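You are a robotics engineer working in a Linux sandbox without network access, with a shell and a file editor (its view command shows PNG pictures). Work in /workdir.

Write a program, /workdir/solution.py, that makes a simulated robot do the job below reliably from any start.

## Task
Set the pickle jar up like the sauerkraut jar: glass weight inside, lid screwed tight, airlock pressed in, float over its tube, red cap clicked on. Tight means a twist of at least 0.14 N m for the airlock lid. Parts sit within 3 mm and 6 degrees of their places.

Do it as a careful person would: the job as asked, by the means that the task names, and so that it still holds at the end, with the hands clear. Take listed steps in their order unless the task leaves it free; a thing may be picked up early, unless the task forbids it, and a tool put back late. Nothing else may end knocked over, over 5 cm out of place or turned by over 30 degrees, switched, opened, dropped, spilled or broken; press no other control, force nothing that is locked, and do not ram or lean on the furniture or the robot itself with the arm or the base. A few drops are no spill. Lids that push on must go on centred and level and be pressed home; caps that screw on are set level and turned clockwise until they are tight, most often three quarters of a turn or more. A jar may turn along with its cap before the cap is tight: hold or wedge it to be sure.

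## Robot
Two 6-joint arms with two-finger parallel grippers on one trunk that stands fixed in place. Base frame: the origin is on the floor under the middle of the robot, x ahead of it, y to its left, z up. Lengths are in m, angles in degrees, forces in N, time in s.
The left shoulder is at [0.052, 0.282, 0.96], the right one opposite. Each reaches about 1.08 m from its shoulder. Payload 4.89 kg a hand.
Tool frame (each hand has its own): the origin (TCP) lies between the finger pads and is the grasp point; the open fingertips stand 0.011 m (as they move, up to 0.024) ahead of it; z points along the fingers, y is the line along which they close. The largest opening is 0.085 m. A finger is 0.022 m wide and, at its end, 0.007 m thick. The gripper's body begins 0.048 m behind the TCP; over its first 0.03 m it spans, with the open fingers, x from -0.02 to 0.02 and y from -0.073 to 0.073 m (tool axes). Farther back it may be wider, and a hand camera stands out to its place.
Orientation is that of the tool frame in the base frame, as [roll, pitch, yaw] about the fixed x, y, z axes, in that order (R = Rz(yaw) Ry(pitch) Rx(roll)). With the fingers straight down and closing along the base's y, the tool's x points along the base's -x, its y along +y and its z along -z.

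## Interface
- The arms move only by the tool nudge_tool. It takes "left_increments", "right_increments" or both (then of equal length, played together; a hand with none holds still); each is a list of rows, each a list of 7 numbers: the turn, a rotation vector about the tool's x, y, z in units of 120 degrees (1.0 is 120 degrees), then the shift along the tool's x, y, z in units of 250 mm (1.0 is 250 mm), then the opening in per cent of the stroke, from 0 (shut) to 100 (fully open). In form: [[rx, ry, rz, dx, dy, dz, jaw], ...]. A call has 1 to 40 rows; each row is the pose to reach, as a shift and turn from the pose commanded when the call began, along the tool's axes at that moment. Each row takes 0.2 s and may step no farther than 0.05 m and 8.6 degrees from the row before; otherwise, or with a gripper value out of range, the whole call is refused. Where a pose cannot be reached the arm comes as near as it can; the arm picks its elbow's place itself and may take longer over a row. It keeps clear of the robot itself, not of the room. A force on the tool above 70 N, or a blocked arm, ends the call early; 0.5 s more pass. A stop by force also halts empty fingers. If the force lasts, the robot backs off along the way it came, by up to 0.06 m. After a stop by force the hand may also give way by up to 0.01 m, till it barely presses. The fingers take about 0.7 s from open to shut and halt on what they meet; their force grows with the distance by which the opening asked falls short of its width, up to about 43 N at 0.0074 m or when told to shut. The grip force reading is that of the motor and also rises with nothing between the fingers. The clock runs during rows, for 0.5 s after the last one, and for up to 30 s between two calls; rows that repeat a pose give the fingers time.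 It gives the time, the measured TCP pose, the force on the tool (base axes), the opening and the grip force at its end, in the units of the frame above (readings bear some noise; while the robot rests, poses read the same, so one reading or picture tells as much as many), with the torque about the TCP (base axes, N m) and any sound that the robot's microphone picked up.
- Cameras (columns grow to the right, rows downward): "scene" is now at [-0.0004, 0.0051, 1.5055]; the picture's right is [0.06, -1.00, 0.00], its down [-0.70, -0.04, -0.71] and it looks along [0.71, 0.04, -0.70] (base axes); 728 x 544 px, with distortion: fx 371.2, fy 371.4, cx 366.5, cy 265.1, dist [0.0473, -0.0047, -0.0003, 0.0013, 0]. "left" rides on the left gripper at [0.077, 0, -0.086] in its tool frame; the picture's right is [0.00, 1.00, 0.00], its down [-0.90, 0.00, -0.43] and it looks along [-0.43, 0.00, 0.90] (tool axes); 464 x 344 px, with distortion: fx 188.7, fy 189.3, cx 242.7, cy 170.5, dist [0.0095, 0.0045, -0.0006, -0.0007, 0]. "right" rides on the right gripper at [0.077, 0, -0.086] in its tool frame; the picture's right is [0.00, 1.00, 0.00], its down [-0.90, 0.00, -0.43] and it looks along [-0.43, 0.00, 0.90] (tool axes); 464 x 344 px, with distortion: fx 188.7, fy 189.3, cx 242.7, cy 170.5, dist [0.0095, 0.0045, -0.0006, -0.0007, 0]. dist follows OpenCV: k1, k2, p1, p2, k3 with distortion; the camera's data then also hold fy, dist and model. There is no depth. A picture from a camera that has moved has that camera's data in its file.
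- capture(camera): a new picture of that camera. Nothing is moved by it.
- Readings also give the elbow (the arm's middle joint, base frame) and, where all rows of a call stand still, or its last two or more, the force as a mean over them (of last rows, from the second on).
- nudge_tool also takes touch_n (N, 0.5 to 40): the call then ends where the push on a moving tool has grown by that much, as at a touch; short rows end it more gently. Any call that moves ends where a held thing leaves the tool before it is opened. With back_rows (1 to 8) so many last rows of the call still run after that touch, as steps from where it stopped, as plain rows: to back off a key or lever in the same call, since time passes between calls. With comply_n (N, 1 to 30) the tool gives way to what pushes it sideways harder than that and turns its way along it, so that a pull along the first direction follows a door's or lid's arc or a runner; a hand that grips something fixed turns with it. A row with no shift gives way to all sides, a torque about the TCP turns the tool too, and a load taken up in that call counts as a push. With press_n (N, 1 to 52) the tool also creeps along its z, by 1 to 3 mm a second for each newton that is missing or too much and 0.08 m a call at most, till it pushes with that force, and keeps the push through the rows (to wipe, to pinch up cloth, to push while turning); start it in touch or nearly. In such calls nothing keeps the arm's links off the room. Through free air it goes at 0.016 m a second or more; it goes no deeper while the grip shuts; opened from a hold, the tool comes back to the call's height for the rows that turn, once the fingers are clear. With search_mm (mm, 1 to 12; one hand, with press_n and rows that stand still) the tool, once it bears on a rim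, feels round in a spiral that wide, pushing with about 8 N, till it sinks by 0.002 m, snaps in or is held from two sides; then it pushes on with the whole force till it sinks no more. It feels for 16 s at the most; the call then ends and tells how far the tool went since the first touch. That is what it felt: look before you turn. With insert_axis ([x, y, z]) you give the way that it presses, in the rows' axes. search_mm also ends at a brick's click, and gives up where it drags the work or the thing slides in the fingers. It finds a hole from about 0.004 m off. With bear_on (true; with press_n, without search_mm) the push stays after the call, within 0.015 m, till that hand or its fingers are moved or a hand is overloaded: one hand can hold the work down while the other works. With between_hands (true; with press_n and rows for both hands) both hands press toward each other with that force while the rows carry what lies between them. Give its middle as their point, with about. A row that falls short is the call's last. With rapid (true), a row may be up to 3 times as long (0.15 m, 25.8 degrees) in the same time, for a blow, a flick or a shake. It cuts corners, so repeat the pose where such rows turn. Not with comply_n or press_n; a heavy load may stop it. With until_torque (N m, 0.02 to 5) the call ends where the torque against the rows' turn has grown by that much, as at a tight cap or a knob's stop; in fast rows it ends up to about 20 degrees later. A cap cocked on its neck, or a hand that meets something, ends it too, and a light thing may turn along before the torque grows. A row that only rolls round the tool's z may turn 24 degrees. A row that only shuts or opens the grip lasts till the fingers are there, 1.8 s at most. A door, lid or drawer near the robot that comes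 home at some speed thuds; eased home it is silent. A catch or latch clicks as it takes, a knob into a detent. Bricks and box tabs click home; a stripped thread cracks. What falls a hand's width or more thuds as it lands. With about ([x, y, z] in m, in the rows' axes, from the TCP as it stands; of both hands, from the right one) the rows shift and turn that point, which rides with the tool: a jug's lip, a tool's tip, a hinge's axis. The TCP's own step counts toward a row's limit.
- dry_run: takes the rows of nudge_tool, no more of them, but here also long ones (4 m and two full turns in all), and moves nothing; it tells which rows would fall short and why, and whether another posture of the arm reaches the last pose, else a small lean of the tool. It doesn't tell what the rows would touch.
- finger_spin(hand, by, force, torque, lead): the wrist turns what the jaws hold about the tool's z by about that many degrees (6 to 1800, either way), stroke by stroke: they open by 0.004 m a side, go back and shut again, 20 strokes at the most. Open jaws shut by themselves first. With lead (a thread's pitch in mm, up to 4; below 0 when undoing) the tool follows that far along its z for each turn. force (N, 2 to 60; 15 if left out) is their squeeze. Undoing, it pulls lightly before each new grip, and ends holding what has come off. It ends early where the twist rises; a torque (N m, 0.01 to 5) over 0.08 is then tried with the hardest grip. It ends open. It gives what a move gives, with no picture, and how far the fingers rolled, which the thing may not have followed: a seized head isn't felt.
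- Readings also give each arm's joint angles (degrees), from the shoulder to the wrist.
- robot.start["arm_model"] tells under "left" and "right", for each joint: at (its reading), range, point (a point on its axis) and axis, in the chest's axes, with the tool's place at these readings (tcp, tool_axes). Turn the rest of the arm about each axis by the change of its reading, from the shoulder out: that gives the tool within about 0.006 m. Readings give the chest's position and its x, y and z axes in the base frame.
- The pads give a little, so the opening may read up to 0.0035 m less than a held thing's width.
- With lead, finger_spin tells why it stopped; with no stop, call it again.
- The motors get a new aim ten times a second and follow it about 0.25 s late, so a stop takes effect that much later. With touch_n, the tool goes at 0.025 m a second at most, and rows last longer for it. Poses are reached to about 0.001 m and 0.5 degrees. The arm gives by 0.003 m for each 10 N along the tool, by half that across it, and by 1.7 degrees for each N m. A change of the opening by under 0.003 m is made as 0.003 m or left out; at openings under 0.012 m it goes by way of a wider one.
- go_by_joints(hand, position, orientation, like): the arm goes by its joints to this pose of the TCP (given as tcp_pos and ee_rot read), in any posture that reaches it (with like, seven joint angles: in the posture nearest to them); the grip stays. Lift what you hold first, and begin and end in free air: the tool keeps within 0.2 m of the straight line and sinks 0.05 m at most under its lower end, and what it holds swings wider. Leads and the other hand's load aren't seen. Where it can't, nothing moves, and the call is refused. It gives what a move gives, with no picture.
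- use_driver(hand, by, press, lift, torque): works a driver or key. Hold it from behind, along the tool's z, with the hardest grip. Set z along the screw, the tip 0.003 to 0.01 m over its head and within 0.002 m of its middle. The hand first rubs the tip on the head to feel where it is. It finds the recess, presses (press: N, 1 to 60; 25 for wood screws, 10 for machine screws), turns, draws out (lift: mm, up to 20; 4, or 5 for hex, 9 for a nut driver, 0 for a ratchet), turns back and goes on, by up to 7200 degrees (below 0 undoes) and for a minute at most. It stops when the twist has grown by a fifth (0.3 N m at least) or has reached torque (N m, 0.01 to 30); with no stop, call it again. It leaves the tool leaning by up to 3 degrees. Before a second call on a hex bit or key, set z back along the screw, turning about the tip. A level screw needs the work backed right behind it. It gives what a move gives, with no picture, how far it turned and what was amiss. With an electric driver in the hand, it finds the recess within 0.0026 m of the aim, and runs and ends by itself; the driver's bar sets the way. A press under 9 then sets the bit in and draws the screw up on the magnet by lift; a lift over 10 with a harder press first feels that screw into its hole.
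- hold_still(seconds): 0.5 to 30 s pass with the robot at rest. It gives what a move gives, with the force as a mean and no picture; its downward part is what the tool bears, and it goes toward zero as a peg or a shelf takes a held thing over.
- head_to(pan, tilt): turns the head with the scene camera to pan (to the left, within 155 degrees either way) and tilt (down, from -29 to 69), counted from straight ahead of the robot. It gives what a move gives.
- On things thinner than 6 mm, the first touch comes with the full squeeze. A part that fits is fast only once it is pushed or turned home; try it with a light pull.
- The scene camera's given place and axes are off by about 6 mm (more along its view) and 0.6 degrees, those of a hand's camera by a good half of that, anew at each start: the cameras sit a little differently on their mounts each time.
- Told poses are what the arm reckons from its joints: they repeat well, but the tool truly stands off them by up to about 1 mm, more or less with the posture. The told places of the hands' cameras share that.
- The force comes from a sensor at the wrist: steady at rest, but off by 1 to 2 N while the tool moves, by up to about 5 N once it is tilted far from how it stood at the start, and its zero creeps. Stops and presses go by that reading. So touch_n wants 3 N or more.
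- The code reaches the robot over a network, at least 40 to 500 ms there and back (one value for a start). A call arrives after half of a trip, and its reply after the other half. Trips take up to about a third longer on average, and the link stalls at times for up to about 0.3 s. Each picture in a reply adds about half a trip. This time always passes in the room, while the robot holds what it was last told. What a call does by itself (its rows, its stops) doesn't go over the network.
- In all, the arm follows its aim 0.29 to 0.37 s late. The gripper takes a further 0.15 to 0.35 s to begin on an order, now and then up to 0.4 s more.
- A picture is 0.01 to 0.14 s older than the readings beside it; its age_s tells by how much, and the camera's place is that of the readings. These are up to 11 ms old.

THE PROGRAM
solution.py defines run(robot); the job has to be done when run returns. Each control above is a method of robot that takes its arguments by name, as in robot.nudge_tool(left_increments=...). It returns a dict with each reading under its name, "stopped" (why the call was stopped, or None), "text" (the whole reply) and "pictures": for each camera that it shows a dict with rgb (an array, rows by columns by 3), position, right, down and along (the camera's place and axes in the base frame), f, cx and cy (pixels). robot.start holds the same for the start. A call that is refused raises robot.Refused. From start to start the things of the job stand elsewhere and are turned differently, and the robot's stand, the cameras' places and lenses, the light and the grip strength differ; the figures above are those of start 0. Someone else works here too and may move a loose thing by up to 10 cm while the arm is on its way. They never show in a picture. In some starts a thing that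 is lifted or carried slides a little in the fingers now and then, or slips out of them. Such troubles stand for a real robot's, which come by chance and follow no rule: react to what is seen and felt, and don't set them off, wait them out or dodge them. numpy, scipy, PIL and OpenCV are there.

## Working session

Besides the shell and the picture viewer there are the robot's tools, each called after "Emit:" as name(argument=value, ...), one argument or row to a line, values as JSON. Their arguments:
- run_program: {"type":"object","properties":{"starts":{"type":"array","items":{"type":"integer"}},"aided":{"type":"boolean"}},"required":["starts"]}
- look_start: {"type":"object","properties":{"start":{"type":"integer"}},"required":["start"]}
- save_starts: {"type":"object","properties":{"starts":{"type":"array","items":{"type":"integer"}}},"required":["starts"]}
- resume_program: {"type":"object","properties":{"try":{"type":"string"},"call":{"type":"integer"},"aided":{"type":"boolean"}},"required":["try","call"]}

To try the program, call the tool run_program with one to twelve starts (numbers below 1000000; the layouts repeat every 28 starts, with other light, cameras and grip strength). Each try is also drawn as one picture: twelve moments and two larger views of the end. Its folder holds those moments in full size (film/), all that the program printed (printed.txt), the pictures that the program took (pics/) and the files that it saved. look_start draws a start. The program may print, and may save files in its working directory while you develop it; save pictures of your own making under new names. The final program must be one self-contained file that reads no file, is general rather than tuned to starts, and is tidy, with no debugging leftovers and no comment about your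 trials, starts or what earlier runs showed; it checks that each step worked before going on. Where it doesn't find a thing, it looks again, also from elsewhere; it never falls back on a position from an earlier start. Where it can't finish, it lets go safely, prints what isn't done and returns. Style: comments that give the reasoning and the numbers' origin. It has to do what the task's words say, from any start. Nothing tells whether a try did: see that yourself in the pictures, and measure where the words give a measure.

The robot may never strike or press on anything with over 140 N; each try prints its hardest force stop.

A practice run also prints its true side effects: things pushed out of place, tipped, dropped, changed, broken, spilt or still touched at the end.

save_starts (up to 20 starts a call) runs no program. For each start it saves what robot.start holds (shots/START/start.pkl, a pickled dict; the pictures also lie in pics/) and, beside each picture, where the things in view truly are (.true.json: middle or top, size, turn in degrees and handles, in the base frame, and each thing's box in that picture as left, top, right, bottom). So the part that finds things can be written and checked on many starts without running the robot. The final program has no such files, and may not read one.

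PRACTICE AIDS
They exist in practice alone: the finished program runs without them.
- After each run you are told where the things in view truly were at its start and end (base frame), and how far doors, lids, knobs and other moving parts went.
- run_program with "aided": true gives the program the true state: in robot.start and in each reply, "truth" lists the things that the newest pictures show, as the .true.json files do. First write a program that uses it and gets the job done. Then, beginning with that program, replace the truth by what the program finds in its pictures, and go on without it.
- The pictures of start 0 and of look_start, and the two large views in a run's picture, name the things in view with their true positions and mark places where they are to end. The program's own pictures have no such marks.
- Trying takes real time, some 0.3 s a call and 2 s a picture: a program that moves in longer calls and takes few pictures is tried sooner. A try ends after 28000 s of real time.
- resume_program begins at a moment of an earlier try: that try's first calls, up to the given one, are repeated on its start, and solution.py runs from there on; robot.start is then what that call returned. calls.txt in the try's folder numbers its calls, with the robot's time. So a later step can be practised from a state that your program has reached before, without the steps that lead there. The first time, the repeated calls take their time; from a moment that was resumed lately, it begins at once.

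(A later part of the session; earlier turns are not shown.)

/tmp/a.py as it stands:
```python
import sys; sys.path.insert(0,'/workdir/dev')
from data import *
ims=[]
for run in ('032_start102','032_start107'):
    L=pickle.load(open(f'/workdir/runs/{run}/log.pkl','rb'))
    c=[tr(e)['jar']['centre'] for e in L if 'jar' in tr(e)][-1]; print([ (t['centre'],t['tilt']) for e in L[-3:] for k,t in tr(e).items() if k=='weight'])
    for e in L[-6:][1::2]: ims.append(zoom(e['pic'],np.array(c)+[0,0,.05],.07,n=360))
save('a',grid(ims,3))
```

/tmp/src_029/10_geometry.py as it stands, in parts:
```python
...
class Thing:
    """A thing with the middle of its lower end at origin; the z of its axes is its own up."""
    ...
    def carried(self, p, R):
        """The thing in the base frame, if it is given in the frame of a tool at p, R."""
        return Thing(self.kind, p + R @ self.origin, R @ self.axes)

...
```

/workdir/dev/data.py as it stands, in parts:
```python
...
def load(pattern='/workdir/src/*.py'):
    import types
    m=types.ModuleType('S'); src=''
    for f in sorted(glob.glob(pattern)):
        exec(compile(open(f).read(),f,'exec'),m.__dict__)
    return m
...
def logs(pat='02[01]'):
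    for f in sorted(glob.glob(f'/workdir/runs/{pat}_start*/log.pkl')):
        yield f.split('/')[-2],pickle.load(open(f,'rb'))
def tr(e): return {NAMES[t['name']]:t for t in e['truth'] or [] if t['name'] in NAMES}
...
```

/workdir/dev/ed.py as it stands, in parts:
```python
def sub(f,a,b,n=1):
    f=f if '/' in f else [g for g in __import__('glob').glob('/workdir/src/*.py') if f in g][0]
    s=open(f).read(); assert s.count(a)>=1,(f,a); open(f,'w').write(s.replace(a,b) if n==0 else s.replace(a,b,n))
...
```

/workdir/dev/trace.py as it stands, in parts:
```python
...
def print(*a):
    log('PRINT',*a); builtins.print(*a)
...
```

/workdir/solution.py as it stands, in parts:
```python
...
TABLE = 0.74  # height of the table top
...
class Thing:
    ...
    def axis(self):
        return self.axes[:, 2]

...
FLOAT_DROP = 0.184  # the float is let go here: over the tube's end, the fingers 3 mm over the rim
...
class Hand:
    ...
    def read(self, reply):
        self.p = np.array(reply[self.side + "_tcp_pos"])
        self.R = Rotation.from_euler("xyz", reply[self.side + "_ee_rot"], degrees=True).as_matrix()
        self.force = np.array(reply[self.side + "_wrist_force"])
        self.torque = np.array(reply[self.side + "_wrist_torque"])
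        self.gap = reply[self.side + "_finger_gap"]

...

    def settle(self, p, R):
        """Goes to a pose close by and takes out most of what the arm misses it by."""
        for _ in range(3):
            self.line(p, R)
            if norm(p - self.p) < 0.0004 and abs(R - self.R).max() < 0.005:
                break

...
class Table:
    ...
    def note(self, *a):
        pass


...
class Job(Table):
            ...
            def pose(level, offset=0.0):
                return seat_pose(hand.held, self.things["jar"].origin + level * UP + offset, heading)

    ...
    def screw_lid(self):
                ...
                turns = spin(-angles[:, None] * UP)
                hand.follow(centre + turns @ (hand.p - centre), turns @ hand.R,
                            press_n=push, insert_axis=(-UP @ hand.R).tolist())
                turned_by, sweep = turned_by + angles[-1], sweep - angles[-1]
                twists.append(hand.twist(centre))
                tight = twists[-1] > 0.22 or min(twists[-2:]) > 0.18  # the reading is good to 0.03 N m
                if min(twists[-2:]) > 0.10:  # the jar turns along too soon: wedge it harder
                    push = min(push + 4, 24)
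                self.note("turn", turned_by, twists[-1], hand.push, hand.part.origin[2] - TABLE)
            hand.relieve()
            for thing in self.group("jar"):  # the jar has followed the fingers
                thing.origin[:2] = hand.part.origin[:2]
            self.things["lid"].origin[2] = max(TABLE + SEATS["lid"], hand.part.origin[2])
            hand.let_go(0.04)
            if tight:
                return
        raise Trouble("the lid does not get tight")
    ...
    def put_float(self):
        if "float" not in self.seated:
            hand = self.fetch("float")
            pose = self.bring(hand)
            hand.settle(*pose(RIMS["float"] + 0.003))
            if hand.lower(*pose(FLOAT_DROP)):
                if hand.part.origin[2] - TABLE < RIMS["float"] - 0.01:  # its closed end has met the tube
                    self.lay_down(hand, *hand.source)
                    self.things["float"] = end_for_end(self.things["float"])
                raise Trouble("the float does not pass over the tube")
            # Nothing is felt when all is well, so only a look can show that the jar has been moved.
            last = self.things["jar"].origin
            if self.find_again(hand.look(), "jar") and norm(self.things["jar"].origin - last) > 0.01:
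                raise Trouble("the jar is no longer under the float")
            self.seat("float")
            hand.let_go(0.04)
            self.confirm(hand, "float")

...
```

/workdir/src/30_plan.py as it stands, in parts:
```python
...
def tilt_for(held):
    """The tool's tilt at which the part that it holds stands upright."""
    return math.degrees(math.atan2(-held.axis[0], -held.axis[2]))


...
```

```bash
cd /workdir && cat dev/trace.py dev/resume.py dev/t_drop.py dev/t_end.py dev/brief.py dev/ed.py; cat dev/data.py
```

```text
# ---- development wrapper: logs pictures, beliefs and (if given) the truth; never steers
import pickle,traceback,builtins,time
np.set_printoptions(precision=4,suppress=True,linewidth=200)
NAMES={'pickle jar':'jar','glass weight':'weight','airlock lid':'lid','airlock':'airlock','airlock float':'float','airlock cap':'cap','drying block':'block','sauerkraut jar':'sauerkraut','chew tower leaflet':'stand'}
LOG=[]; OUT=open('out.txt','w'); STATE={'t':0,'T':{}}
def _f(x):
    if isinstance(x,(float,np.floating)): return '%.4g'%x
    if isinstance(x,(tuple,list,np.ndarray)): return '('+' '.join(_f(y) for y in x)+')'
    return str(x)
def log(*a): builtins.print('[%.0f]'%STATE['t'],*[_f(x) for x in a],file=OUT,flush=True)
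def print(*a):
    log('PRINT',*a); builtins.print(*a)
Table.note=lambda s,*a: log(*a)
class Spy:
    def __init__(s,r): s.r=r; s.Refused=r.Refused; s.start=dict(r.start)
    def __getattr__(s,n):
        def f(**k):
            rep=getattr(s.r,n)(**k)
            if n!='capture':
                STATE['t']=rep['t']
                t=' ; '.join(l for l in rep['text'].split('\n') if l.startswith(('heard','stopped')) and 'asked' not in l)
                if t: log('EVENT',t[:160])
            else:
                job=STATE['job']; cam=k['camera']; h=job.hands[cam]; STATE['T']={NAMES[t['name']]:t for t in rep.get('truth') or [] if t['name'] in NAMES}; STATE.setdefault('A',{}).update(STATE['T'])
                LOG.append(dict(tag='%.0f'%STATE['t'],cam=cam,pic=rep['pictures'][cam],truth=rep.get('truth'),poses={s:(h.p.copy(),h.R.copy(),h.gap) for s,h in job.hands.items()},mount=(h.mount.origin.copy(),h.mount.axes.copy()),
                    held=(h.held.kind,h.held.origin.copy(),h.held.axes.copy()) if h.held else None,things={k:(t.origin.copy(),t.axes.copy()) for k,t in job.things.items()},seated=list(job.seated)))
            return rep
        return f
def _err(th,T):
    t=T.get(th.kind)
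    return None if t is None else ((th.middle-t['centre'])*1e3).round(1)
def _wrap(cls,name,after):
    g=getattr(cls,name)
    def f(self,*a):
        pre={k:t.middle for k,t in self.things.items()}; r=g(self,*a); after(self,r,pre,*a); return r
    setattr(cls,name,f)
def _again(job,r,pre,view,kind):
    LOG[-1]['tag']+=' at '+kind; th=job.things[kind]; d=norm(th.middle-pre[kind]); e=_err(th,STATE['T'])
    if e is not None: log('  ERR',kind+'+'*(len(job.group(kind))>1),e[:2],'BIG' if norm(e[:2])>3 else '')
    if d>0.008: log('  MOVED',kind,d)
    h=view.hand
    if h.held and h.held.kind in STATE['T']:
        e=_err(h.part,STATE['T']); tl=STATE['T'][h.held.kind]['tilt']; log('  HELD',h.held.kind,e,'tilt',tl,angle_between(h.part.axis,UP),'BIG' if norm(e)>2.5 else '')
_wrap(Table,'find_again',_again)
def _all(job,r,pre,views):
    if STATE.get('A'): log('SURVEY',r,*['%s %.1f'%(k,norm(_err(t,STATE['A'])[:2])) for k,t in job.things.items() if k in STATE['A'] and k!='stand'])
    else: log('SURVEY',r)
_wrap(Table,'find_all',_all)
_wrap(Job,'close_on',lambda job,r,pre,hand,part,p,R,w,h: r and log('gripped',part.kind,hand.side,'tilt %.0f'%tilt_for(hand.held),'w',w))
_wrap(Job,'lay_down',lambda job,r,pre,hand,p,R: log('LAID'))
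_init=Job.__init__
def _new(self,robot): _init(self,robot); STATE['job']=self
Job.__init__=_new
_run=run
def run(robot):
    try: _run(Spy(robot))
    except Exception: print('CRASH',traceback.format_exc()[-900:])
    log('END cpu %.0f'%time.process_time())
    pickle.dump(LOG,open('log.pkl','wb'))

# ---- development only: start from a resumed moment with some parts already seated
_sinit=Spy.__init__
def _resumed(s,r):
    _sinit(s,r); s.start.update(r.hold_still(seconds=0.5)); s.start['pictures']={c:r.capture(camera=c)['pictures'][c] for c in MIRROR}
Spy.__init__=_resumed
_new2=Job.__init__
def _seeded(self,robot):
    _new2(self,robot); self.seated=list(SEATED)
Job.__init__=_seeded
import sys; sys.path.insert(0,'/workdir/dev')
from data import *
S=load(); R=[]
for name,L in logs(sys.argv[1]):
    for a,b in zip(L,L[1:]):
        if a.get('held') and a['held'][0]=='float' and not b['held']:
            A,B=tr(a),tr(b)
            if not('float' in A and 'float' in B and 'jar' in A and abs(B['float']['centre'][2]-.913)<.002): continue
            p,Rt,_=a['poses'][a['cam']]; y=Rt[:,1]; x=np.cross(y,S.UP); M=np.array([x,y]); jb=B.get('jar',A['jar'])
            d0=M@(np.array(A['float']['centre'])-A['jar']['centre'])*1e3; d1=M@(np.array(B['float']['centre'])-jb['centre'])*1e3
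            print(name,'z %.3f'%A['float']['centre'][2],'tool tilt %3.0f'%S.tilt_for(S.Thing(*a['held'])),'tilt',A['float']['tilt'],'before',d0.round(1),'after',d1.round(1),'%.1f'%np.linalg.norm(d1)); R.append([*d0,*d1,*(d1-d0)])
R=np.array(R); print(R.mean(0),R.std(0))
import sys; sys.path.insert(0,'/workdir/dev')
from data import *
for kind,base,z in (('float','airlock',.913),('weight','jar',.848)):
    print(kind); F=[]
    for name,L in logs(sys.argv[1]):
        seq=[]
        for e in L:
            T=tr(e)
            if kind in T and ('jar' in T) and abs(T[kind]['centre'][2]-z)<.002:
                d=(np.array(T[kind]['centre'])-T['jar']['centre'])[:2]*1e3; seq.append((int(round(d[0])),int(round(d[1])),T[kind]['tilt']))
        if seq:
            F.append(np.hypot(*seq[-1][:2])); u=[s for i,s in enumerate(seq) if i==0 or s!=seq[i-1]]
            if F[-1]>1.9: print('  ',name,u)
    print(np.sort(F).round(1))
print([t for e in L for t in e['truth'] if 'float' in t['name']][-1])
import sys,glob,re
for d in sorted(glob.glob(f'/workdir/runs/{sys.argv[1]}_*'),key=lambda d:int(d.split('start')[1])):
    try: L=[re.sub(r'\s+',' ',l.strip()) for l in open(d+'/out.txt')]
    except OSError: continue
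    W=[l.split()+['']*3 for l in L]; turns=[w[2:] for w in W if w[1]=='turn']; out=[]
    if turns: out.append('lid %s tw %.2f'%(turns[-1][0],float(turns[-1][1])))
    for k in('weight','lid','airlock','cap'):
        n=sum(w[1:3]==['probe',k] for w in W)
        if n>1: out.append(f'{k}x{n}')
    for l,w in zip(L,W):
        if w[1] in('turn','probe','gripped','grip','press','SURVEY') or (w[1] in('ERR','HELD') and 'BIG' not in l) or (w[1] in('look','survey') and '()' not in l) or 'heard: snap' in l or (w[1]=='pressed' and w[5]=='True'): continue
        out.append(l.replace('PRINT ','').replace('The pickle jar is set up.','OK')[:150])
    print(d.split('_')[-1],' | '.join(out)[:int(sys.argv[2]) if len(sys.argv)>2 else 700])
def sub(f,a,b,n=1):
    f=f if '/' in f else [g for g in __import__('glob').glob('/workdir/src/*.py') if f in g][0]
    s=open(f).read(); assert s.count(a)>=1,(f,a); open(f,'w').write(s.replace(a,b) if n==0 else s.replace(a,b,n))
def between(f,a,b,new):
    "replaces from a up to (not including) b"
    f=f if '/' in f else [g for g in __import__('glob').glob('/workdir/src/*.py') if f in g][0]
    s=open(f).read(); i=s.index(a); j=s.index(b,i) if b else len(s); open(f,'w').write(s[:i]+new+s[j:])
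import pickle,glob,sys,numpy as np
sys.path.insert(0,'/workdir/dev')
from tools import *
def survey(i):
    f=[g for g in glob.glob(f'/workdir/runs/*_start{i}/log.pkl') if g.split('/')[-2][:3] in('009','010','011','012')][0]
    return pickle.load(open(f,'rb'))
def alltruth(i):
    T=truth(i)
    for e in survey(i):
        for t in e['truth'] or []: T[t['name']]=t
    return T
def load(pattern='/workdir/src/*.py'):
    import types
    m=types.ModuleType('S'); src=''
    for f in sorted(glob.glob(pattern)):
        exec(compile(open(f).read(),f,'exec'),m.__dict__)
    return m
NAMES={'pickle jar':'jar','glass weight':'weight','airlock lid':'lid','airlock':'airlock','airlock float':'float','airlock cap':'cap','drying block':'block','sauerkraut jar':'sauerkraut','chew tower leaflet':'stand'}
def thing_of(S,t):
    k=NAMES[t['name']]; c=np.array(t['centre']); yaw=t['yaw']; Rz=S.spin([0,0,yaw])
    if k=='stand': return S.Thing(k,[c[0],c[1],0.74],S.spin([0,0,yaw-90]))
    if k=='airlock' and t['tilt']>60:
        ax=-Rz[:,0]; c[2]=0.7575
        return S.Thing(k,c-0.043*ax,S.frame(ax,S.UP))
    return S.Thing(k,[c[0],c[1],t['foot_top_z'][0]],Rz)
def world(S,i):
    T=alltruth(i); W={NAMES[n]:thing_of(S,t) for n,t in T.items() if n in NAMES}
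    if 'stand' not in W:
        s=W['sauerkraut']; W['stand']=S.Thing('stand',s.origin+[-0.109,0.56,0])
    return W
def logs(pat='02[01]'):
    for f in sorted(glob.glob(f'/workdir/runs/{pat}_start*/log.pkl')):
        yield f.split('/')[-2],pickle.load(open(f,'rb'))
def tr(e): return {NAMES[t['name']]:t for t in e['truth'] or [] if t['name'] in NAMES}
class FakeHand:
    def __init__(s,S,e):
        p,R,s.gap=e['poses'][e['cam']]; s.side=e['cam']; s.held=None
        s.told_mount=S.camera_of(e['pic']).seen_from(p,R); s.mount=S.Thing('camera',s.told_mount.origin,s.told_mount.axes)
def views(S,L,hands=None):
    hands={} if hands is None else hands; out=[]
    for e in L:
        if e['cam']=='scene': continue
        h=hands.setdefault(e['cam'],None) or FakeHand(S,e); hands[e['cam']]=h
        h.gap=e['poses'][e['cam']][2]; h.held=S.Thing(*e['held']) if e.get('held') else None
        v=S.View(h,e['pic']); v.e=e; v.tag=e['tag']; out.append(v)
    return out,hands
def draw(S,v,things,z=3,box=None,fingers=True,gamma=0.7):
    g=cv2.resize(((v.lens['rgb']/255.)**gamma*255).astype(np.uint8),None,fx=z,fy=z,interpolation=cv2.INTER_CUBIC)
    segs=[p.edges(v.camera.origin) for t in things for p in S.prisms(t)]
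    if fingers: segs.append([v.p+q@v.R.T for q in S.finger_edges(v.gap)])
    for a,b in segs:
        for p,q in zip(a,b):
            n=max(1,int(np.linalg.norm(v.pixels(p)-v.pixels(q))/2.5))
            for t in (np.arange(n)+.5)/n:
                x,y=((v.pixels(p+t*(q-p))+.5)*z-.5).round().astype(int)
                if 0<=x<g.shape[1] and 0<=y<g.shape[0]: g[y:y+2,x:x+2]=(0,255,255)
    if box is not None:
        c,w,h=box; x,y=(np.array(c)*z).astype(int); x=int(np.clip(x-w//2,0,g.shape[1]-w)); y=int(np.clip(y-h//2,0,g.shape[0]-h)); g=g[y:y+h,x:x+w]
    return g
def true_things(S,v):
    "upright, not held things of a view, at their true places"
    out={}
    for k,t in tr(v.e).items():
        if k=='stand' or t['tilt']>1 or (v.e.get('held') and v.e['held'][0]==k): continue
        c=t['centre']; out[k]=S.Thing(k,[c[0],c[1],t['foot_top_z'][0]],S.spin([0,0,t['yaw']]))
    return out
def calib_truth(S,V,hand,kinds=('lid','cap','block','float')):
    "fit the mount to true things"
    g=S.mount_guess(hand); V=[v for v in V if v.hand is hand]
    for reach,blurs in ((8,(4,3,2,1.5)),(4,(1.5,1,1)),(3,(1,.7,.7,.7))):
        terms=[]
        for v in V:
            T=true_things(S,v); held=[S.Thing(*v.e['held']).carried(v.p,v.R)] if v.e.get('held') else []
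            for k in kinds:
                if k in T and not(k=='float' and T[k].origin[2]>0.75):
                    for o in S.Guess([T[k]],[]).outlines(v,[t for q,t in T.items() if q!=k]+held,reach):
                        o.weights=o.weights*min(1,20/max(o.weights.sum(),1)); terms.append((o,g.slopes(o)))
        step=np.zeros(6)
        for b in blurs:
            N,p=np.eye(6)*.3,-g.amounts*.3
            for o,J in terms:
                s=o.matches(J@step,b); s*=(o.weights/(s.sum(1)+.25))[:,None]; N=N+J.T@(J*s.sum(1)[:,None]); p=p+J.T@(s*o.offsets).sum(1)
            step=np.linalg.solve(N,p)
        g.move(step)
    g.cov=np.linalg.inv(N); return g
def survey2(i):
    f=glob.glob(f'/workdir/runs/02[234]_start{i+28}/log.pkl'); return pickle.load(open(f[0],'rb')) if f else None
def job_at(S,run,n=-1):
    "a Job with the beliefs of a log entry"
    L=pickle.load(open(glob.glob(f'/workdir/runs/{run}/log.pkl')[0],'rb')); e=L[n]
    J=S.Job.__new__(S.Job); J.things={q:S.Thing(q,*v) for q,v in e['things'].items()}; J.seated=list(e['seated'])
    sk=J.things['sauerkraut'].origin; A=J.things['stand'].axes
    J.corners=J.sure_corners=np.array([(sk+A@[x,y,0])[:2] for x,y in ((-.41,-.12),(.35,-.12),(.35,1),(-.41,1))])
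    return J,L
```

```bash
cd /workdir && python3 dev/t_drop.py '0[23][269]' 2>&1 | tail -50; python3 dev/t_end.py '0[23][269]' | cut -c1-400
```

```text
026_start57 z 0.999 tool tilt  12 tilt 1 before [-0.9  0. ] after [-0.9  0.2] 1.0
026_start58 z 0.999 tool tilt  24 tilt 0 before [-0.4  1.7] after [-0.2  0.8] 0.8
026_start59 z 0.999 tool tilt  36 tilt 4 before [-1.7  0.4] after [-0.9  0.2] 0.9
026_start62 z 0.998 tool tilt  24 tilt 0 before [1.  0.6] after [ 2.  -0.7] 2.1
026_start63 z 0.999 tool tilt  24 tilt 0 before [-0.9 -0.7] after [-0.7  1.7] 1.8
026_start64 z 0.998 tool tilt  12 tilt 0 before [ 0.  -0.3] after [-1.3  1.6] 2.1
026_start66 z 0.999 tool tilt  12 tilt 0 before [1.  0.8] after [ 0.2 -0.6] 0.6
026_start68 z 0.999 tool tilt  12 tilt 1 before [ 0.3 -1.6] after [ 0.  -0.4] 0.4
026_start69 z 0.999 tool tilt   0 tilt 0 before [ 0.2 -0.6] after [-1.  0.] 1.0
029_start88 z 0.948 tool tilt  12 tilt 0 before [-0.9  0.8] after [-0.4  1.6] 1.6
029_start89 z 0.947 tool tilt  12 tilt 0 before [0.  1.5] after [-0.3  2.1] 2.1
029_start90 z 0.948 tool tilt  23 tilt 0 before [0.  0.2] after [0.  0.2] 0.2
029_start91 z 0.947 tool tilt  11 tilt 0 before [0. 0.] after [0.6 1.3] 1.4
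029_start92 z 0.947 tool tilt  12 tilt 0 before [-0.2  1.5] after [-0.5  3.3] 3.4
029_start93 z 0.948 tool tilt -12 tilt 1 before [-1. -0.] after [-1.  1.] 1.4
029_start94 z 0.948 tool tilt  12 tilt 0 before [-1.2  0.8] after [-1.2  0.8] 1.4
029_start95 z 0.948 tool tilt  -0 tilt 1 before [-0.9 -1. ] after [-1.7 -1.4] 2.2
029_start96 z 0.950 tool tilt  12 tilt 1 before [ 0. -0.] after [-0.9 -0.3] 1.0
029_start97 z 0.948 tool tilt  -0 tilt 1 before [-2.  -0.9] after [-1.6 -2.7] 3.2
029_start98 z 0.948 tool tilt  24 tilt 0 before [-0.3  1.4] after [0.3 2.6] 2.6
029_start99 z 0.948 tool tilt  -0 tilt 1 before [-2.  -1.1] after [-1.8 -1.9] 2.6
032_start100 z 0.947 tool tilt  24 tilt 0 before [-0.2  0.8] after [ 0.2 -1.2] 1.2
032_start101 z 0.947 tool tilt  24 tilt 0 before [ 1.  -1.9] after [ 1.  -0.7] 1.2
032_start104 z 0.948 tool tilt  13 tilt 0 before [0.  0.2] after [0.  0.2] 0.2
032_start105 z 0.948 tool tilt -60 tilt 2 before [-1.  0.] after [-3.   0.4] 3.0
032_start108 z 0.948 tool tilt -50 tilt 1 before [-1.4 -0.5] after [-1.4 -0.4] 1.5
032_start109 z 0.949 tool tilt  12 tilt 0 before [1. 1.] after [2.  2.8] 3.4
032_start110 z 0.948 tool tilt  24 tilt 0 before [0.  0.7] after [0.5 1.4] 1.5
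032_start111 z 0.948 tool tilt  24 tilt 0 before [0. 0.] after [0.8 1.2] 1.4
[-0.3576  0.1308 -0.3907  0.4469 -0.0331  0.3161] [0.8312 0.9043 1.0849 1.3787 0.7098 1.1126]
float
   026_start62 [(2, -1, 0)]
   026_start63 [(0, 2, 0)]
   026_start64 [(-1, 2, 0)]
   029_start92 [(0, 3, 0)]
   029_start95 [(-2, 0, 0)]
   029_start97 [(-2, -2, 0)]
   029_start98 [(1, 2, 0)]
   029_start99 [(-2, -1, 0)]
   032_start105 [(3, 0, 0)]
   032_start109 [(2, 2, 0)]
[0.  0.  0.  1.  1.  1.  1.  1.  1.  1.  1.  1.  1.  1.  1.4 1.4 1.4 1.4 1.4 2.  2.  2.2 2.2 2.2 2.2 2.8 2.8 3.  3. ]
weight
   026_start61 [(0, 1, 0), (1, 0, 0), (2, -1, 0)]
   026_start66 [(0, 0, 0), (2, 0, 0), (1, 1, 0), (1, 0, 0), (2, 1, 0)]
   026_start67 [(1, -1, 0), (1, 0, 0), (3, 0, 0), (2, -4, 0), (1, -3, 0), (2, -3, 0)]
   029_start88 [(1, 1, 0), (2, 0, 0), (1, -1, 0), (2, 1, 0)]
[0.  0.  0.  0.  0.  0.  0.  0.  0.  0.  0.  1.  1.  1.  1.  1.  1.  1.  1.  1.  1.  1.  1.  1.4 1.4 1.4 1.4 1.4 1.4 2.2 2.2 2.2 3.6]
{'name': 'airlock float', 'centre': [0.905, 0.093, 0.913], 'size': [0.023, 0.023, 0.047], 'yaw': 115.0, 'tilt': 0, 'foot_top_z': [0.89, 0.937]}
```

```bash
cd /workdir && cat > dev/t_drop2.py <<'EOF'
import sys; sys.path.insert(0,'/workdir/dev')
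from data import *
S=load(); R=[]
for name,L in logs(sys.argv[1]):
    for a,b in zip(L,L[1:]):
        if a.get('held') and a['held'][0]=='float' and not b['held']:
            A,B=tr(a),tr(b)
            if not('float' in A and 'float' in B and 'jar' in A and abs(B['float']['centre'][2]-.913)<.002 and A['float']['centre'][2]<.96): continue
            p,Rt,_=a['poses'][a['cam']]; y=Rt[:,1]; x=np.cross(y,S.UP); M=np.array([x,y]); jb=B.get('jar',A['jar'])
            d0=M@(np.array(A['float']['centre'])-A['jar']['centre'])*1e3; d1=M@(np.array(B['float']['centre'])-jb['centre'])*1e3
            part=S.Thing(*a['held']).carried(p,Rt)
            bel=M@(part.middle-b['things']['jar'][0])*1e3   # belief after that look
            aim=M@(part.middle-a['things']['jar'][0])*1e3   # belief before that look
            ej=M@(b['things']['jar'][0]-A['jar']['centre'])*1e3; eh=M@(part.middle-A['float']['centre'])*1e3
            print(name,'tt %3.0f'%S.tilt_for(S.Thing(*a['held'])),'aim',aim.round(1),'bel',bel.round(1),'true',d0.round(1),'after',d1.round(1),'ej',ej.round(1),'eh',eh.round(1)); R.append([*aim,*bel,*(d0-bel),*(d1-bel),*ej,*eh])
R=np.array(R); print(R.mean(0).round(2)); print(R.std(0).round(2))
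EOF
python3 dev/t_drop2.py '0[23][29]'
```

```text
029_start88 tt  12 aim [-0.2  0.9] bel [-0.1  1.1] true [-0.9  0.8] after [-0.4  1.6] ej [-0.5  0.2] eh [0.2 0.6]
029_start89 tt  12 aim [0.3 2.7] bel [0.3 2.5] true [0.  1.5] after [-0.3  2.1] ej [-0.7 -1.3] eh [-0.4 -0.3]
029_start90 tt  23 aim [0.4 0.9] bel [0.7 0.8] true [0.  0.2] after [0.  0.2] ej [-0.5 -0.5] eh [ 0.3 -0. ]
029_start91 tt  11 aim [0.4 0.2] bel [0.2 0.4] true [0. 0.] after [0.6 1.3] ej [-0.5  0. ] eh [-0.2  0.5]
029_start92 tt  12 aim [0.3 1.1] bel [0.4 0.9] true [-0.2  1.5] after [-0.5  3.3] ej [-0.1  0.7] eh [0.5 0.1]
029_start93 tt -12 aim [-0.2  0.5] bel [2.6 0.3] true [-1. -0.] after [-1.  1.] ej [-3.7  0.1] eh [-0.1  0.4]
029_start94 tt  12 aim [ 0.4 -0.2] bel [ 0.6 -0.2] true [-1.2  0.8] after [-1.2  0.8] ej [-1.4  0.9] eh [ 0.4 -0.2]
029_start95 tt  -0 aim [-0.1 -1.3] bel [-0.5 -1.3] true [-0.9 -1. ] after [-1.7 -1.4] ej [-1.8 -0.7] eh [-1.4 -1. ]
029_start96 tt  12 aim [ 0.8 -0.2] bel [ 0.7 -0.1] true [ 0. -0.] after [-0.9 -0.3] ej [-0.6 -0.9] eh [ 0.2 -1. ]
029_start97 tt  -0 aim [-0.2 -0.9] bel [-1. -1.] true [-2.  -0.9] after [-1.6 -2.7] ej [-1.7 -0.2] eh [-0.7 -0.4]
029_start98 tt  24 aim [0.1 1.2] bel [0.3 1.2] true [-0.3  1.4] after [0.3 2.6] ej [-0.4 -0. ] eh [ 0.2 -0.2]
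029_start99 tt  -0 aim [-0.3 -1.3] bel [ 1.3 -1.3] true [-2.  -1.1] after [-1.8 -1.9] ej [-2.9  0.4] eh [0.4 0.2]
032_start100 tt  24 aim [-0.2 -0.5] bel [-0.4 -0.4] true [-0.2  0.8] after [ 0.2 -1.2] ej [-0.3  0.5] eh [-0.5 -0.7]
032_start101 tt  24 aim [ 0.3 -1.5] bel [ 0.2 -1.5] true [ 1.  -1.9] after [ 1.  -0.7] ej [0.1 0.1] eh [-0.7  0.5]
032_start104 tt  13 aim [0.1 0.9] bel [0.2 1.1] true [0.  0.2] after [0.  0.2] ej [-0.7 -0.6] eh [-0.5  0.2]
032_start105 tt -60 aim [0.3 0.3] bel [0.6 0.5] true [-1.  0.] after [-3.   0.4] ej [-1.1  0.4] eh [0.5 0.9]
032_start108 tt -50 aim [-0.2 -0.8] bel [-0.6 -0.6] true [-1.4 -0.5] after [-1.4 -0.4] ej [0.6 0.9] eh [1.4 0.8]
032_start109 tt  12 aim [0.4 1.4] bel [0.6 1.4] true [1. 1.] after [2.  2.8] ej [-0.3 -0.2] eh [-0.7  0.2]
032_start110 tt  24 aim [0.3 1.2] bel [0.2 0.7] true [0.  0.7] after [0.5 1.4] ej [-0.1  0.3] eh [0.2 0.3]
032_start111 tt  24 aim [-0.2  0.2] bel [-0.2  0.3] true [0. 0.] after [0.8 1.2] ej [ 0.3 -0.1] eh [0.1 0.3]
[ 0.12  0.24  0.31  0.24 -0.75 -0.07 -0.73  0.26 -0.81 -0.01 -0.05  0.06]
[0.3  1.06 0.74 1.02 1.07 0.55 1.39 0.94 1.03 0.57 0.6  0.52]
```

```bash
cd /workdir && cat > dev/t_wt.py <<'EOF'
import sys; sys.path.insert(0,'/workdir/dev')
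from data import *
for name,L in logs(sys.argv[1]):
    seq=[]
    for e in L:
        T=tr(e)
        if 'weight' in T and 'jar' in T and abs(T['weight']['centre'][2]-.848)<.002:
            d=(np.array(T['weight']['centre'])-T['jar']['centre'])[:2]*1e3; j=np.array(T['jar']['centre'][:2])*1e3
            seq.append((e['tag'].split()[0],len(e['seated']),(int(round(d[0])),int(round(d[1]))),tuple(j.round().astype(int)),round(T['jar']['yaw']),round(T['weight']['yaw'])))
    u=[s for i,s in enumerate(seq) if i==0 or s[2:]!=seq[i-1][2:]]
    if u and max(np.hypot(*s[2]) for s in u)>float(sys.argv[2]):
        print(name); 
        for s in u: print('    ',s[0],s[1],s[2],[int(x) for x in s[3]],s[4],s[5])
EOF
python3 dev/t_wt.py '0[23][2679]' 1.9
```

```text
026_start58
     106 1 (0, 1) [887, 110] 103 -137
     221 2 (1, 0) [889, 101] 67 -172
     268 2 (2, 0) [891, 101] 45 165
     317 3 (1, 0) [891, 101] 45 165
026_start59
     112 1 (0, 0) [815, 112] 119 -155
     156 2 (0, 1) [815, 111] 119 -155
     224 2 (1, 1) [822, 103] 88 173
     268 2 (2, 0) [827, 103] 60 146
     327 3 (1, 0) [826, 102] 60 146
026_start61
     110 1 (0, 1) [780, 18] 100 88
     159 2 (0, 1) [780, 17] 100 88
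     233 2 (1, 0) [774, 7] 41 29
     277 2 (1, 0) [781, 6] 14 2
     334 3 (2, -1) [780, 6] 14 2
026_start66
     142 1 (0, 0) [859, 151] 34 137
     191 2 (2, 0) [858, 150] 34 137
     260 2 (1, 1) [859, 150] 33 136
     299 2 (1, 0) [859, 150] 32 136
     390 3 (2, 1) [858, 150] 32 136
026_start67
     112 1 (1, -1) [675, -28] -20 88
     165 2 (1, 0) [674, -29] -20 88
     243 2 (3, 0) [693, -30] -57 51
     308 2 (2, -4) [696, -42] -143 -34
     364 3 (1, -3) [696, -42] -143 -35
     483 2 (2, -3) [696, -42] -143 -35
027_start71
     124 1 (0, -1) [700, 135] 175 121
     172 2 (0, 0) [700, 136] 175 121
     241 2 (-2, 0) [709, 133] 146 91
     297 2 (-1, 1) [712, 126] 102 47
     424 3 (-2, 1) [712, 125] 102 48
027_start74
     123 1 (1, 0) [896, 295] 23 104
     173 2 (2, 1) [896, 295] 23 104
     251 2 (1, -1) [907, 291] -5 75
     308 2 (1, -1) [913, 291] -40 41
     642 3 (1, -1) [913, 291] -40 40
027_start75
     126 1 (0, 0) [698, 123] -109 180
     475 1 (-1, 2) [698, 123] -109 180
     784 1 (-1, 0) [700, 123] -112 177
027_start76
     120 1 (1, 0) [678, -62] -21 20
     167 1 (1, 0) [678, -63] -21 20
     542 1 (2, 1) [678, -63] -21 20
     1128 1 (3, 0) [678, -62] -21 20
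027_start81
     108 1 (0, 0) [788, 231] -29 110
     154 2 (1, -1) [788, 232] -28 110
     225 2 (1, 0) [788, 232] -29 110
     264 2 (2, -1) [789, 233] -48 90
     434 3 (1, -1) [789, 233] -48 90
029_start88
     115 1 (1, 1) [767, 78] -38 -172
     166 2 (2, 0) [766, 78] -38 -172
     231 2 (2, 0) [770, 71] -57 170
     269 2 (1, -1) [773, 72] -63 164
     377 3 (2, 1) [772, 72] -63 164
     732 3 (2, 1) [771, 72] -62 164
```

```bash
cd /workdir && ls runs/029_start88 | head -20; grep -n "press_n" runs/029_start88/calls.txt | cut -c1-330 | head -20; sed -n 1,4p runs/029_start88/calls.txt | cut -c1-300; grep -n "turn\|gripped lid\|ERR jar" runs/029_start88/out.txt | head -30
```

```text
calls.txt
film
film.png
log.pkl
out.txt
pics
printed.txt
solution.py
1 2.8 s nudge_tool
2 4.9 s nudge_tool
3 6.2 s nudge_tool
4 6.3 s capture
16:[98]   ERR jar (0.6 0.4) 
20:[115]   ERR jar (0.3 0.4) 
23:[142] gripped lid right tilt 12 w 0.074
26:[152]   ERR jar (-0.7 0.7) 
30:[166]   ERR jar+ (-0.1 0.2) 
32:[178]   ERR jar+ (0.9 -1.5) 
33:[191] gripped lid right tilt -0 w 0.074
34:[194] turn 60 0.03971 9.8 0.1157
35:[198] turn 120 0.03193 12.7 0.1148
36:[201] turn 180 0.02936 11.6 0.1144
37:[204] turn 240 0.04038 11.6 0.1137
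38:[207] turn 300 0.04874 11.4 0.1129
39:[208] turn 310 0.05375 11 0.1128
41:[231]   ERR jar+ (0.9 -0.9) 
42:[244] gripped lid right tilt -0 w 0.074
43:[247] turn 370 0.04067 11 0.112
44:[249] turn 390 0.04208 11.4 0.1118
45:[250] turn 410 0.06212 11.5 0.1116
46:[252] turn 430 0.05516 11.3 0.1113
47:[253] turn 450 0.1056 11.6 0.1112
48:[255] turn 470 0.2344 11.2 0.111
54:[294]   ERR jar+ (0.4 -1.6) 
59:[335]   ERR jar+ (-0.7 -0.2) 
72:[437]   ERR jar+ (0.1 0.1) 
94:[600]   ERR jar+ (0.8 -0) 
128:[755]   ERR jar+ (-0.7 0.2) 
132:[769]   ERR jar+ (-0.6 0) 
135:[774]   ERR jar+ (-1.1 0.2) 
141:[806]   ERR jar+ (-1.2 0.2) 
```

```bash
cd /workdir && python3 - <<'EOF'
import sys; sys.path.insert(0,'dev')
from ed import *
sub('hand','''    def settle(self, p, R):
        """Goes to a pose close by and takes out most of what the arm misses it by."""
        for _ in range(3):
''','''    def settle(self, p, R, tries=3):
        """Goes to a pose close by and takes out most of what the arm misses it by."""
        for _ in range(tries):
''')
sub('job','''            # Nothing is felt when all is well''','''            # It has 3.5 mm of play and can't be reached once it is in, so it is centred with care.
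            self.note("drop0", hand.part.middle - self.things["jar"].origin, hand.part.axis)
            hand.settle(*pose(FLOAT_DROP), tries=12)
            self.note("drop1", hand.part.middle - self.things["jar"].origin, hand.part.axis)
            # Nothing is felt when all is well''')
sub('job','''hand.push, hand.part.origin[2] - TABLE)''','''hand.push, hand.part.origin[2] - TABLE, (hand.part.origin - centre)[:2] * 1000, (hand.force - hand.unloaded[0])[:2], hand.part.axis[:2] * 57)''')
EOF
cat src/*.py dev/trace.py > solution.py && python3 -c "import ast;ast.parse(open('solution.py').read())"
```

```text
(no output)
```

Emit:
run_program(
  starts=[112,113,114,115,116,117],
  aided=true,
)

```text
start 112: the program ran to its end; ended at 1087 s after 444 calls; force stops 0; side effects: none; picture: runs/036_start112/film.png
truly, at the start (base frame, m): pickle jar middle [0.798, 0.128, 0.803], turned -58.0 degrees; glass weight middle [0.662, 0.282, 0.754], turned 21.0 degrees; airlock float middle [0.866, -0.086, 0.763], turned 7.0 degrees; airlock lid middle [0.678, 0.144, 0.757], turned 109.0 degrees; airlock middle [0.64, -0.025, 0.757], turned 10.0 degrees; airlock cap middle [0.627, -0.116, 0.746], turned -49.0 degrees; chew tower leaflet middle [0.881, 0.53, 0.873], turned 90.0 degrees
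truly, at the end (base frame, m): pickle jar middle [0.797, 0.129, 0.803], turned -59.0 degrees; glass weight middle [0.797, 0.129, 0.848], turned 5.0 degrees; airlock float middle [1.22, -0.134, 0.751], turned -56.0 degrees; airlock lid middle [0.797, 0.129, 0.869], turned 19.0 degrees; airlock middle [0.797, 0.129, 0.911], turned -147.0 degrees; airlock cap middle [0.627, -0.116, 0.746], turned -49.0 degrees
Setting the float: the float left the fingers.
Setting the float: there is no way to get at the float.
Setting the float: there is no way to get at the float.
Setting the float: there is no way to get at the float.
Setting the float: there is no way to get at the float.
Setting the float: there is no way to get at the float.
Setting the float: there is no way to get at the float.
Setting the float: there is no way to get at the float.
Not done: float over its tube, red cap clicked on.

start 113: the program ran to its end; ended at 474 s after 264 calls; force stops 0; side effects: none; picture: runs/036_start113/film.png
truly, at the start (base frame, m): pickle jar middle [0.858, -0.04, 0.803], turned 81.0 degrees; glass weight middle [0.996, 0.107, 0.754], turned 117.0 degrees; airlock float middle [0.672, -0.115, 0.763], turned 108.0 degrees; airlock lid middle [0.776, 0.088, 0.757], turned 7.0 degrees; airlock middle [0.689, -0.205, 0.757], turned -31.0 degrees; airlock cap middle [0.737, -0.103, 0.746], turned -32.0 degrees
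truly, at the end (base frame, m): pickle jar middle [0.849, -0.044, 0.803], turned 33.0 degrees; glass weight middle [0.849, -0.044, 0.848], turned 59.0 degrees; airlock float middle [0.849, -0.042, 0.913], turned 111.0 degrees; airlock lid middle [0.849, -0.044, 0.869], turned -141.0 degrees; airlock middle [0.849, -0.044, 0.911], turned -158.0 degrees; airlock cap middle [0.849, -0.044, 0.951], turned -23.0 degrees
The pickle jar is set up.

start 114: the program ran to its end; ended at 526 s after 248 calls; force stops 0; side effects: none; picture: runs/036_start114/film.png
truly, at the start (base frame, m): pickle jar middle [0.887, 0.11, 0.803], turned 103.0 degrees; glass weight middle [1.001, 0.18, 0.754], turned -166.0 degrees; airlock float middle [0.901, 0.202, 0.763], turned 113.0 degrees; airlock lid middle [0.791, 0.231, 0.757], turned -127.0 degrees; airlock middle [0.773, -0.02, 0.757], turned 79.0 degrees; airlock cap middle [0.726, 0.079, 0.746], turned -23.0 degrees; drying block middle [0.84, 0.0, 0.754], turned -90.0 degrees; chew tower leaflet middle [0.931, 0.58, 0.873], turned 90.0 degrees
truly, at the end (base frame, m): pickle jar middle [0.888, 0.112, 0.803], turned 98.0 degrees; glass weight middle [0.889, 0.112, 0.848], turned -142.0 degrees; airlock float middle [0.889, 0.112, 0.913], turned 156.0 degrees; airlock lid middle [0.888, 0.112, 0.869], turned 134.0 degrees; airlock middle [0.888, 0.112, 0.911], turned -150.0 degrees; airlock cap middle [0.888, 0.112, 0.951], turned -23.0 degrees
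The pickle jar is set up.

start 115: the program ran to its end; ended at 772 s after 389 calls; force stops 0; side effects: none; picture: runs/036_start115/film.png
truly, at the start (base frame, m): pickle jar middle [0.815, 0.112, 0.803], turned 119.0 degrees; glass weight middle [0.893, 0.16, 0.754], turned 124.0 degrees; airlock float middle [0.939, 0.068, 0.763], turned -54.0 degrees; airlock lid middle [0.723, 0.27, 0.757], turned -17.0 degrees; airlock middle [0.842, 0.225, 0.757], turned -79.0 degrees; airlock cap middle [0.759, 0.004, 0.746], turned 143.0 degrees; chew tower leaflet middle [0.931, 0.58, 0.873], turned 90.0 degrees
truly, at the end (base frame, m): pickle jar middle [0.814, 0.114, 0.803], turned 121.0 degrees; glass weight middle [0.815, 0.114, 0.848], turned 178.0 degrees; airlock float middle [0.813, 0.114, 0.913], turned -85.0 degrees; airlock lid middle [0.814, 0.114, 0.869], turned -115.0 degrees; airlock middle [0.814, 0.114, 0.911], turned 171.0 degrees; airlock cap middle [0.814, 0.114, 0.951], turned 132.0 degrees
Setting the weight: the weight left the fingers.
Setting the weight: the weight left the fingers.
The pickle jar is set up.

start 116: the program ran to its end; ended at 663 s after 426 calls; force stops 0; side effects: none; picture: runs/036_start116/film.png
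truly, at the start (base frame, m): pickle jar middle [0.767, 0.078, 0.803], turned -38.0 degrees; glass weight middle [0.996, 0.096, 0.754], turned -162.0 degrees; airlock float middle [0.814, -0.062, 0.763], turned 106.0 degrees; airlock lid middle [0.792, -0.143, 0.757], turned -6.0 degrees; airlock middle [0.867, -0.22, 0.757], turned -3.0 degrees; airlock cap middle [0.973, -0.058, 0.746], turned -9.0 degrees; drying block middle [0.89, -0.15, 0.754], turned -90.0 degrees
truly, at the end (base frame, m): pickle jar middle [0.75, 0.079, 0.803], turned -83.0 degrees; glass weight middle [0.751, 0.079, 0.848], turned 141.0 degrees; airlock float middle [0.749, 0.079, 0.913], turned 112.0 degrees; airlock lid middle [0.75, 0.079, 0.869], turned -144.0 degrees; airlock middle [0.75, 0.079, 0.911], turned -140.0 degrees; airlock cap middle [0.75, 0.079, 0.951], turned 2.0 degrees
The pickle jar is set up.

start 117: the program ran to its end; ended at 663 s after 450 calls; force stops 0; side effects: none; picture: runs/036_start117/film.png
truly, at the start (base frame, m): pickle jar middle [0.78, 0.018, 0.803], turned 100.0 degrees; glass weight middle [0.879, 0.182, 0.754], turned 98.0 degrees; airlock float middle [0.739, 0.099, 0.763], turned 2.0 degrees; airlock lid middle [0.753, 0.313, 0.757], turned 73.0 degrees; airlock middle [0.982, -0.057, 0.757], turned 61.0 degrees; airlock cap middle [0.733, -0.094, 0.746], turned 49.0 degrees; drying block middle [0.89, -0.05, 0.754], turned -90.0 degrees
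truly, at the end (base frame, m): pickle jar middle [0.797, 0.014, 0.803], turned 21.0 degrees; glass weight middle [0.795, 0.014, 0.848], turned 10.0 degrees; airlock float middle [0.795, 0.015, 0.913], turned 14.0 degrees; airlock lid middle [0.797, 0.014, 0.869], turned -117.0 degrees; airlock middle [0.797, 0.014, 0.911], turned -148.0 degrees; airlock cap middle [0.797, 0.014, 0.951], turned 49.0 degrees
The pickle jar is set up.
```

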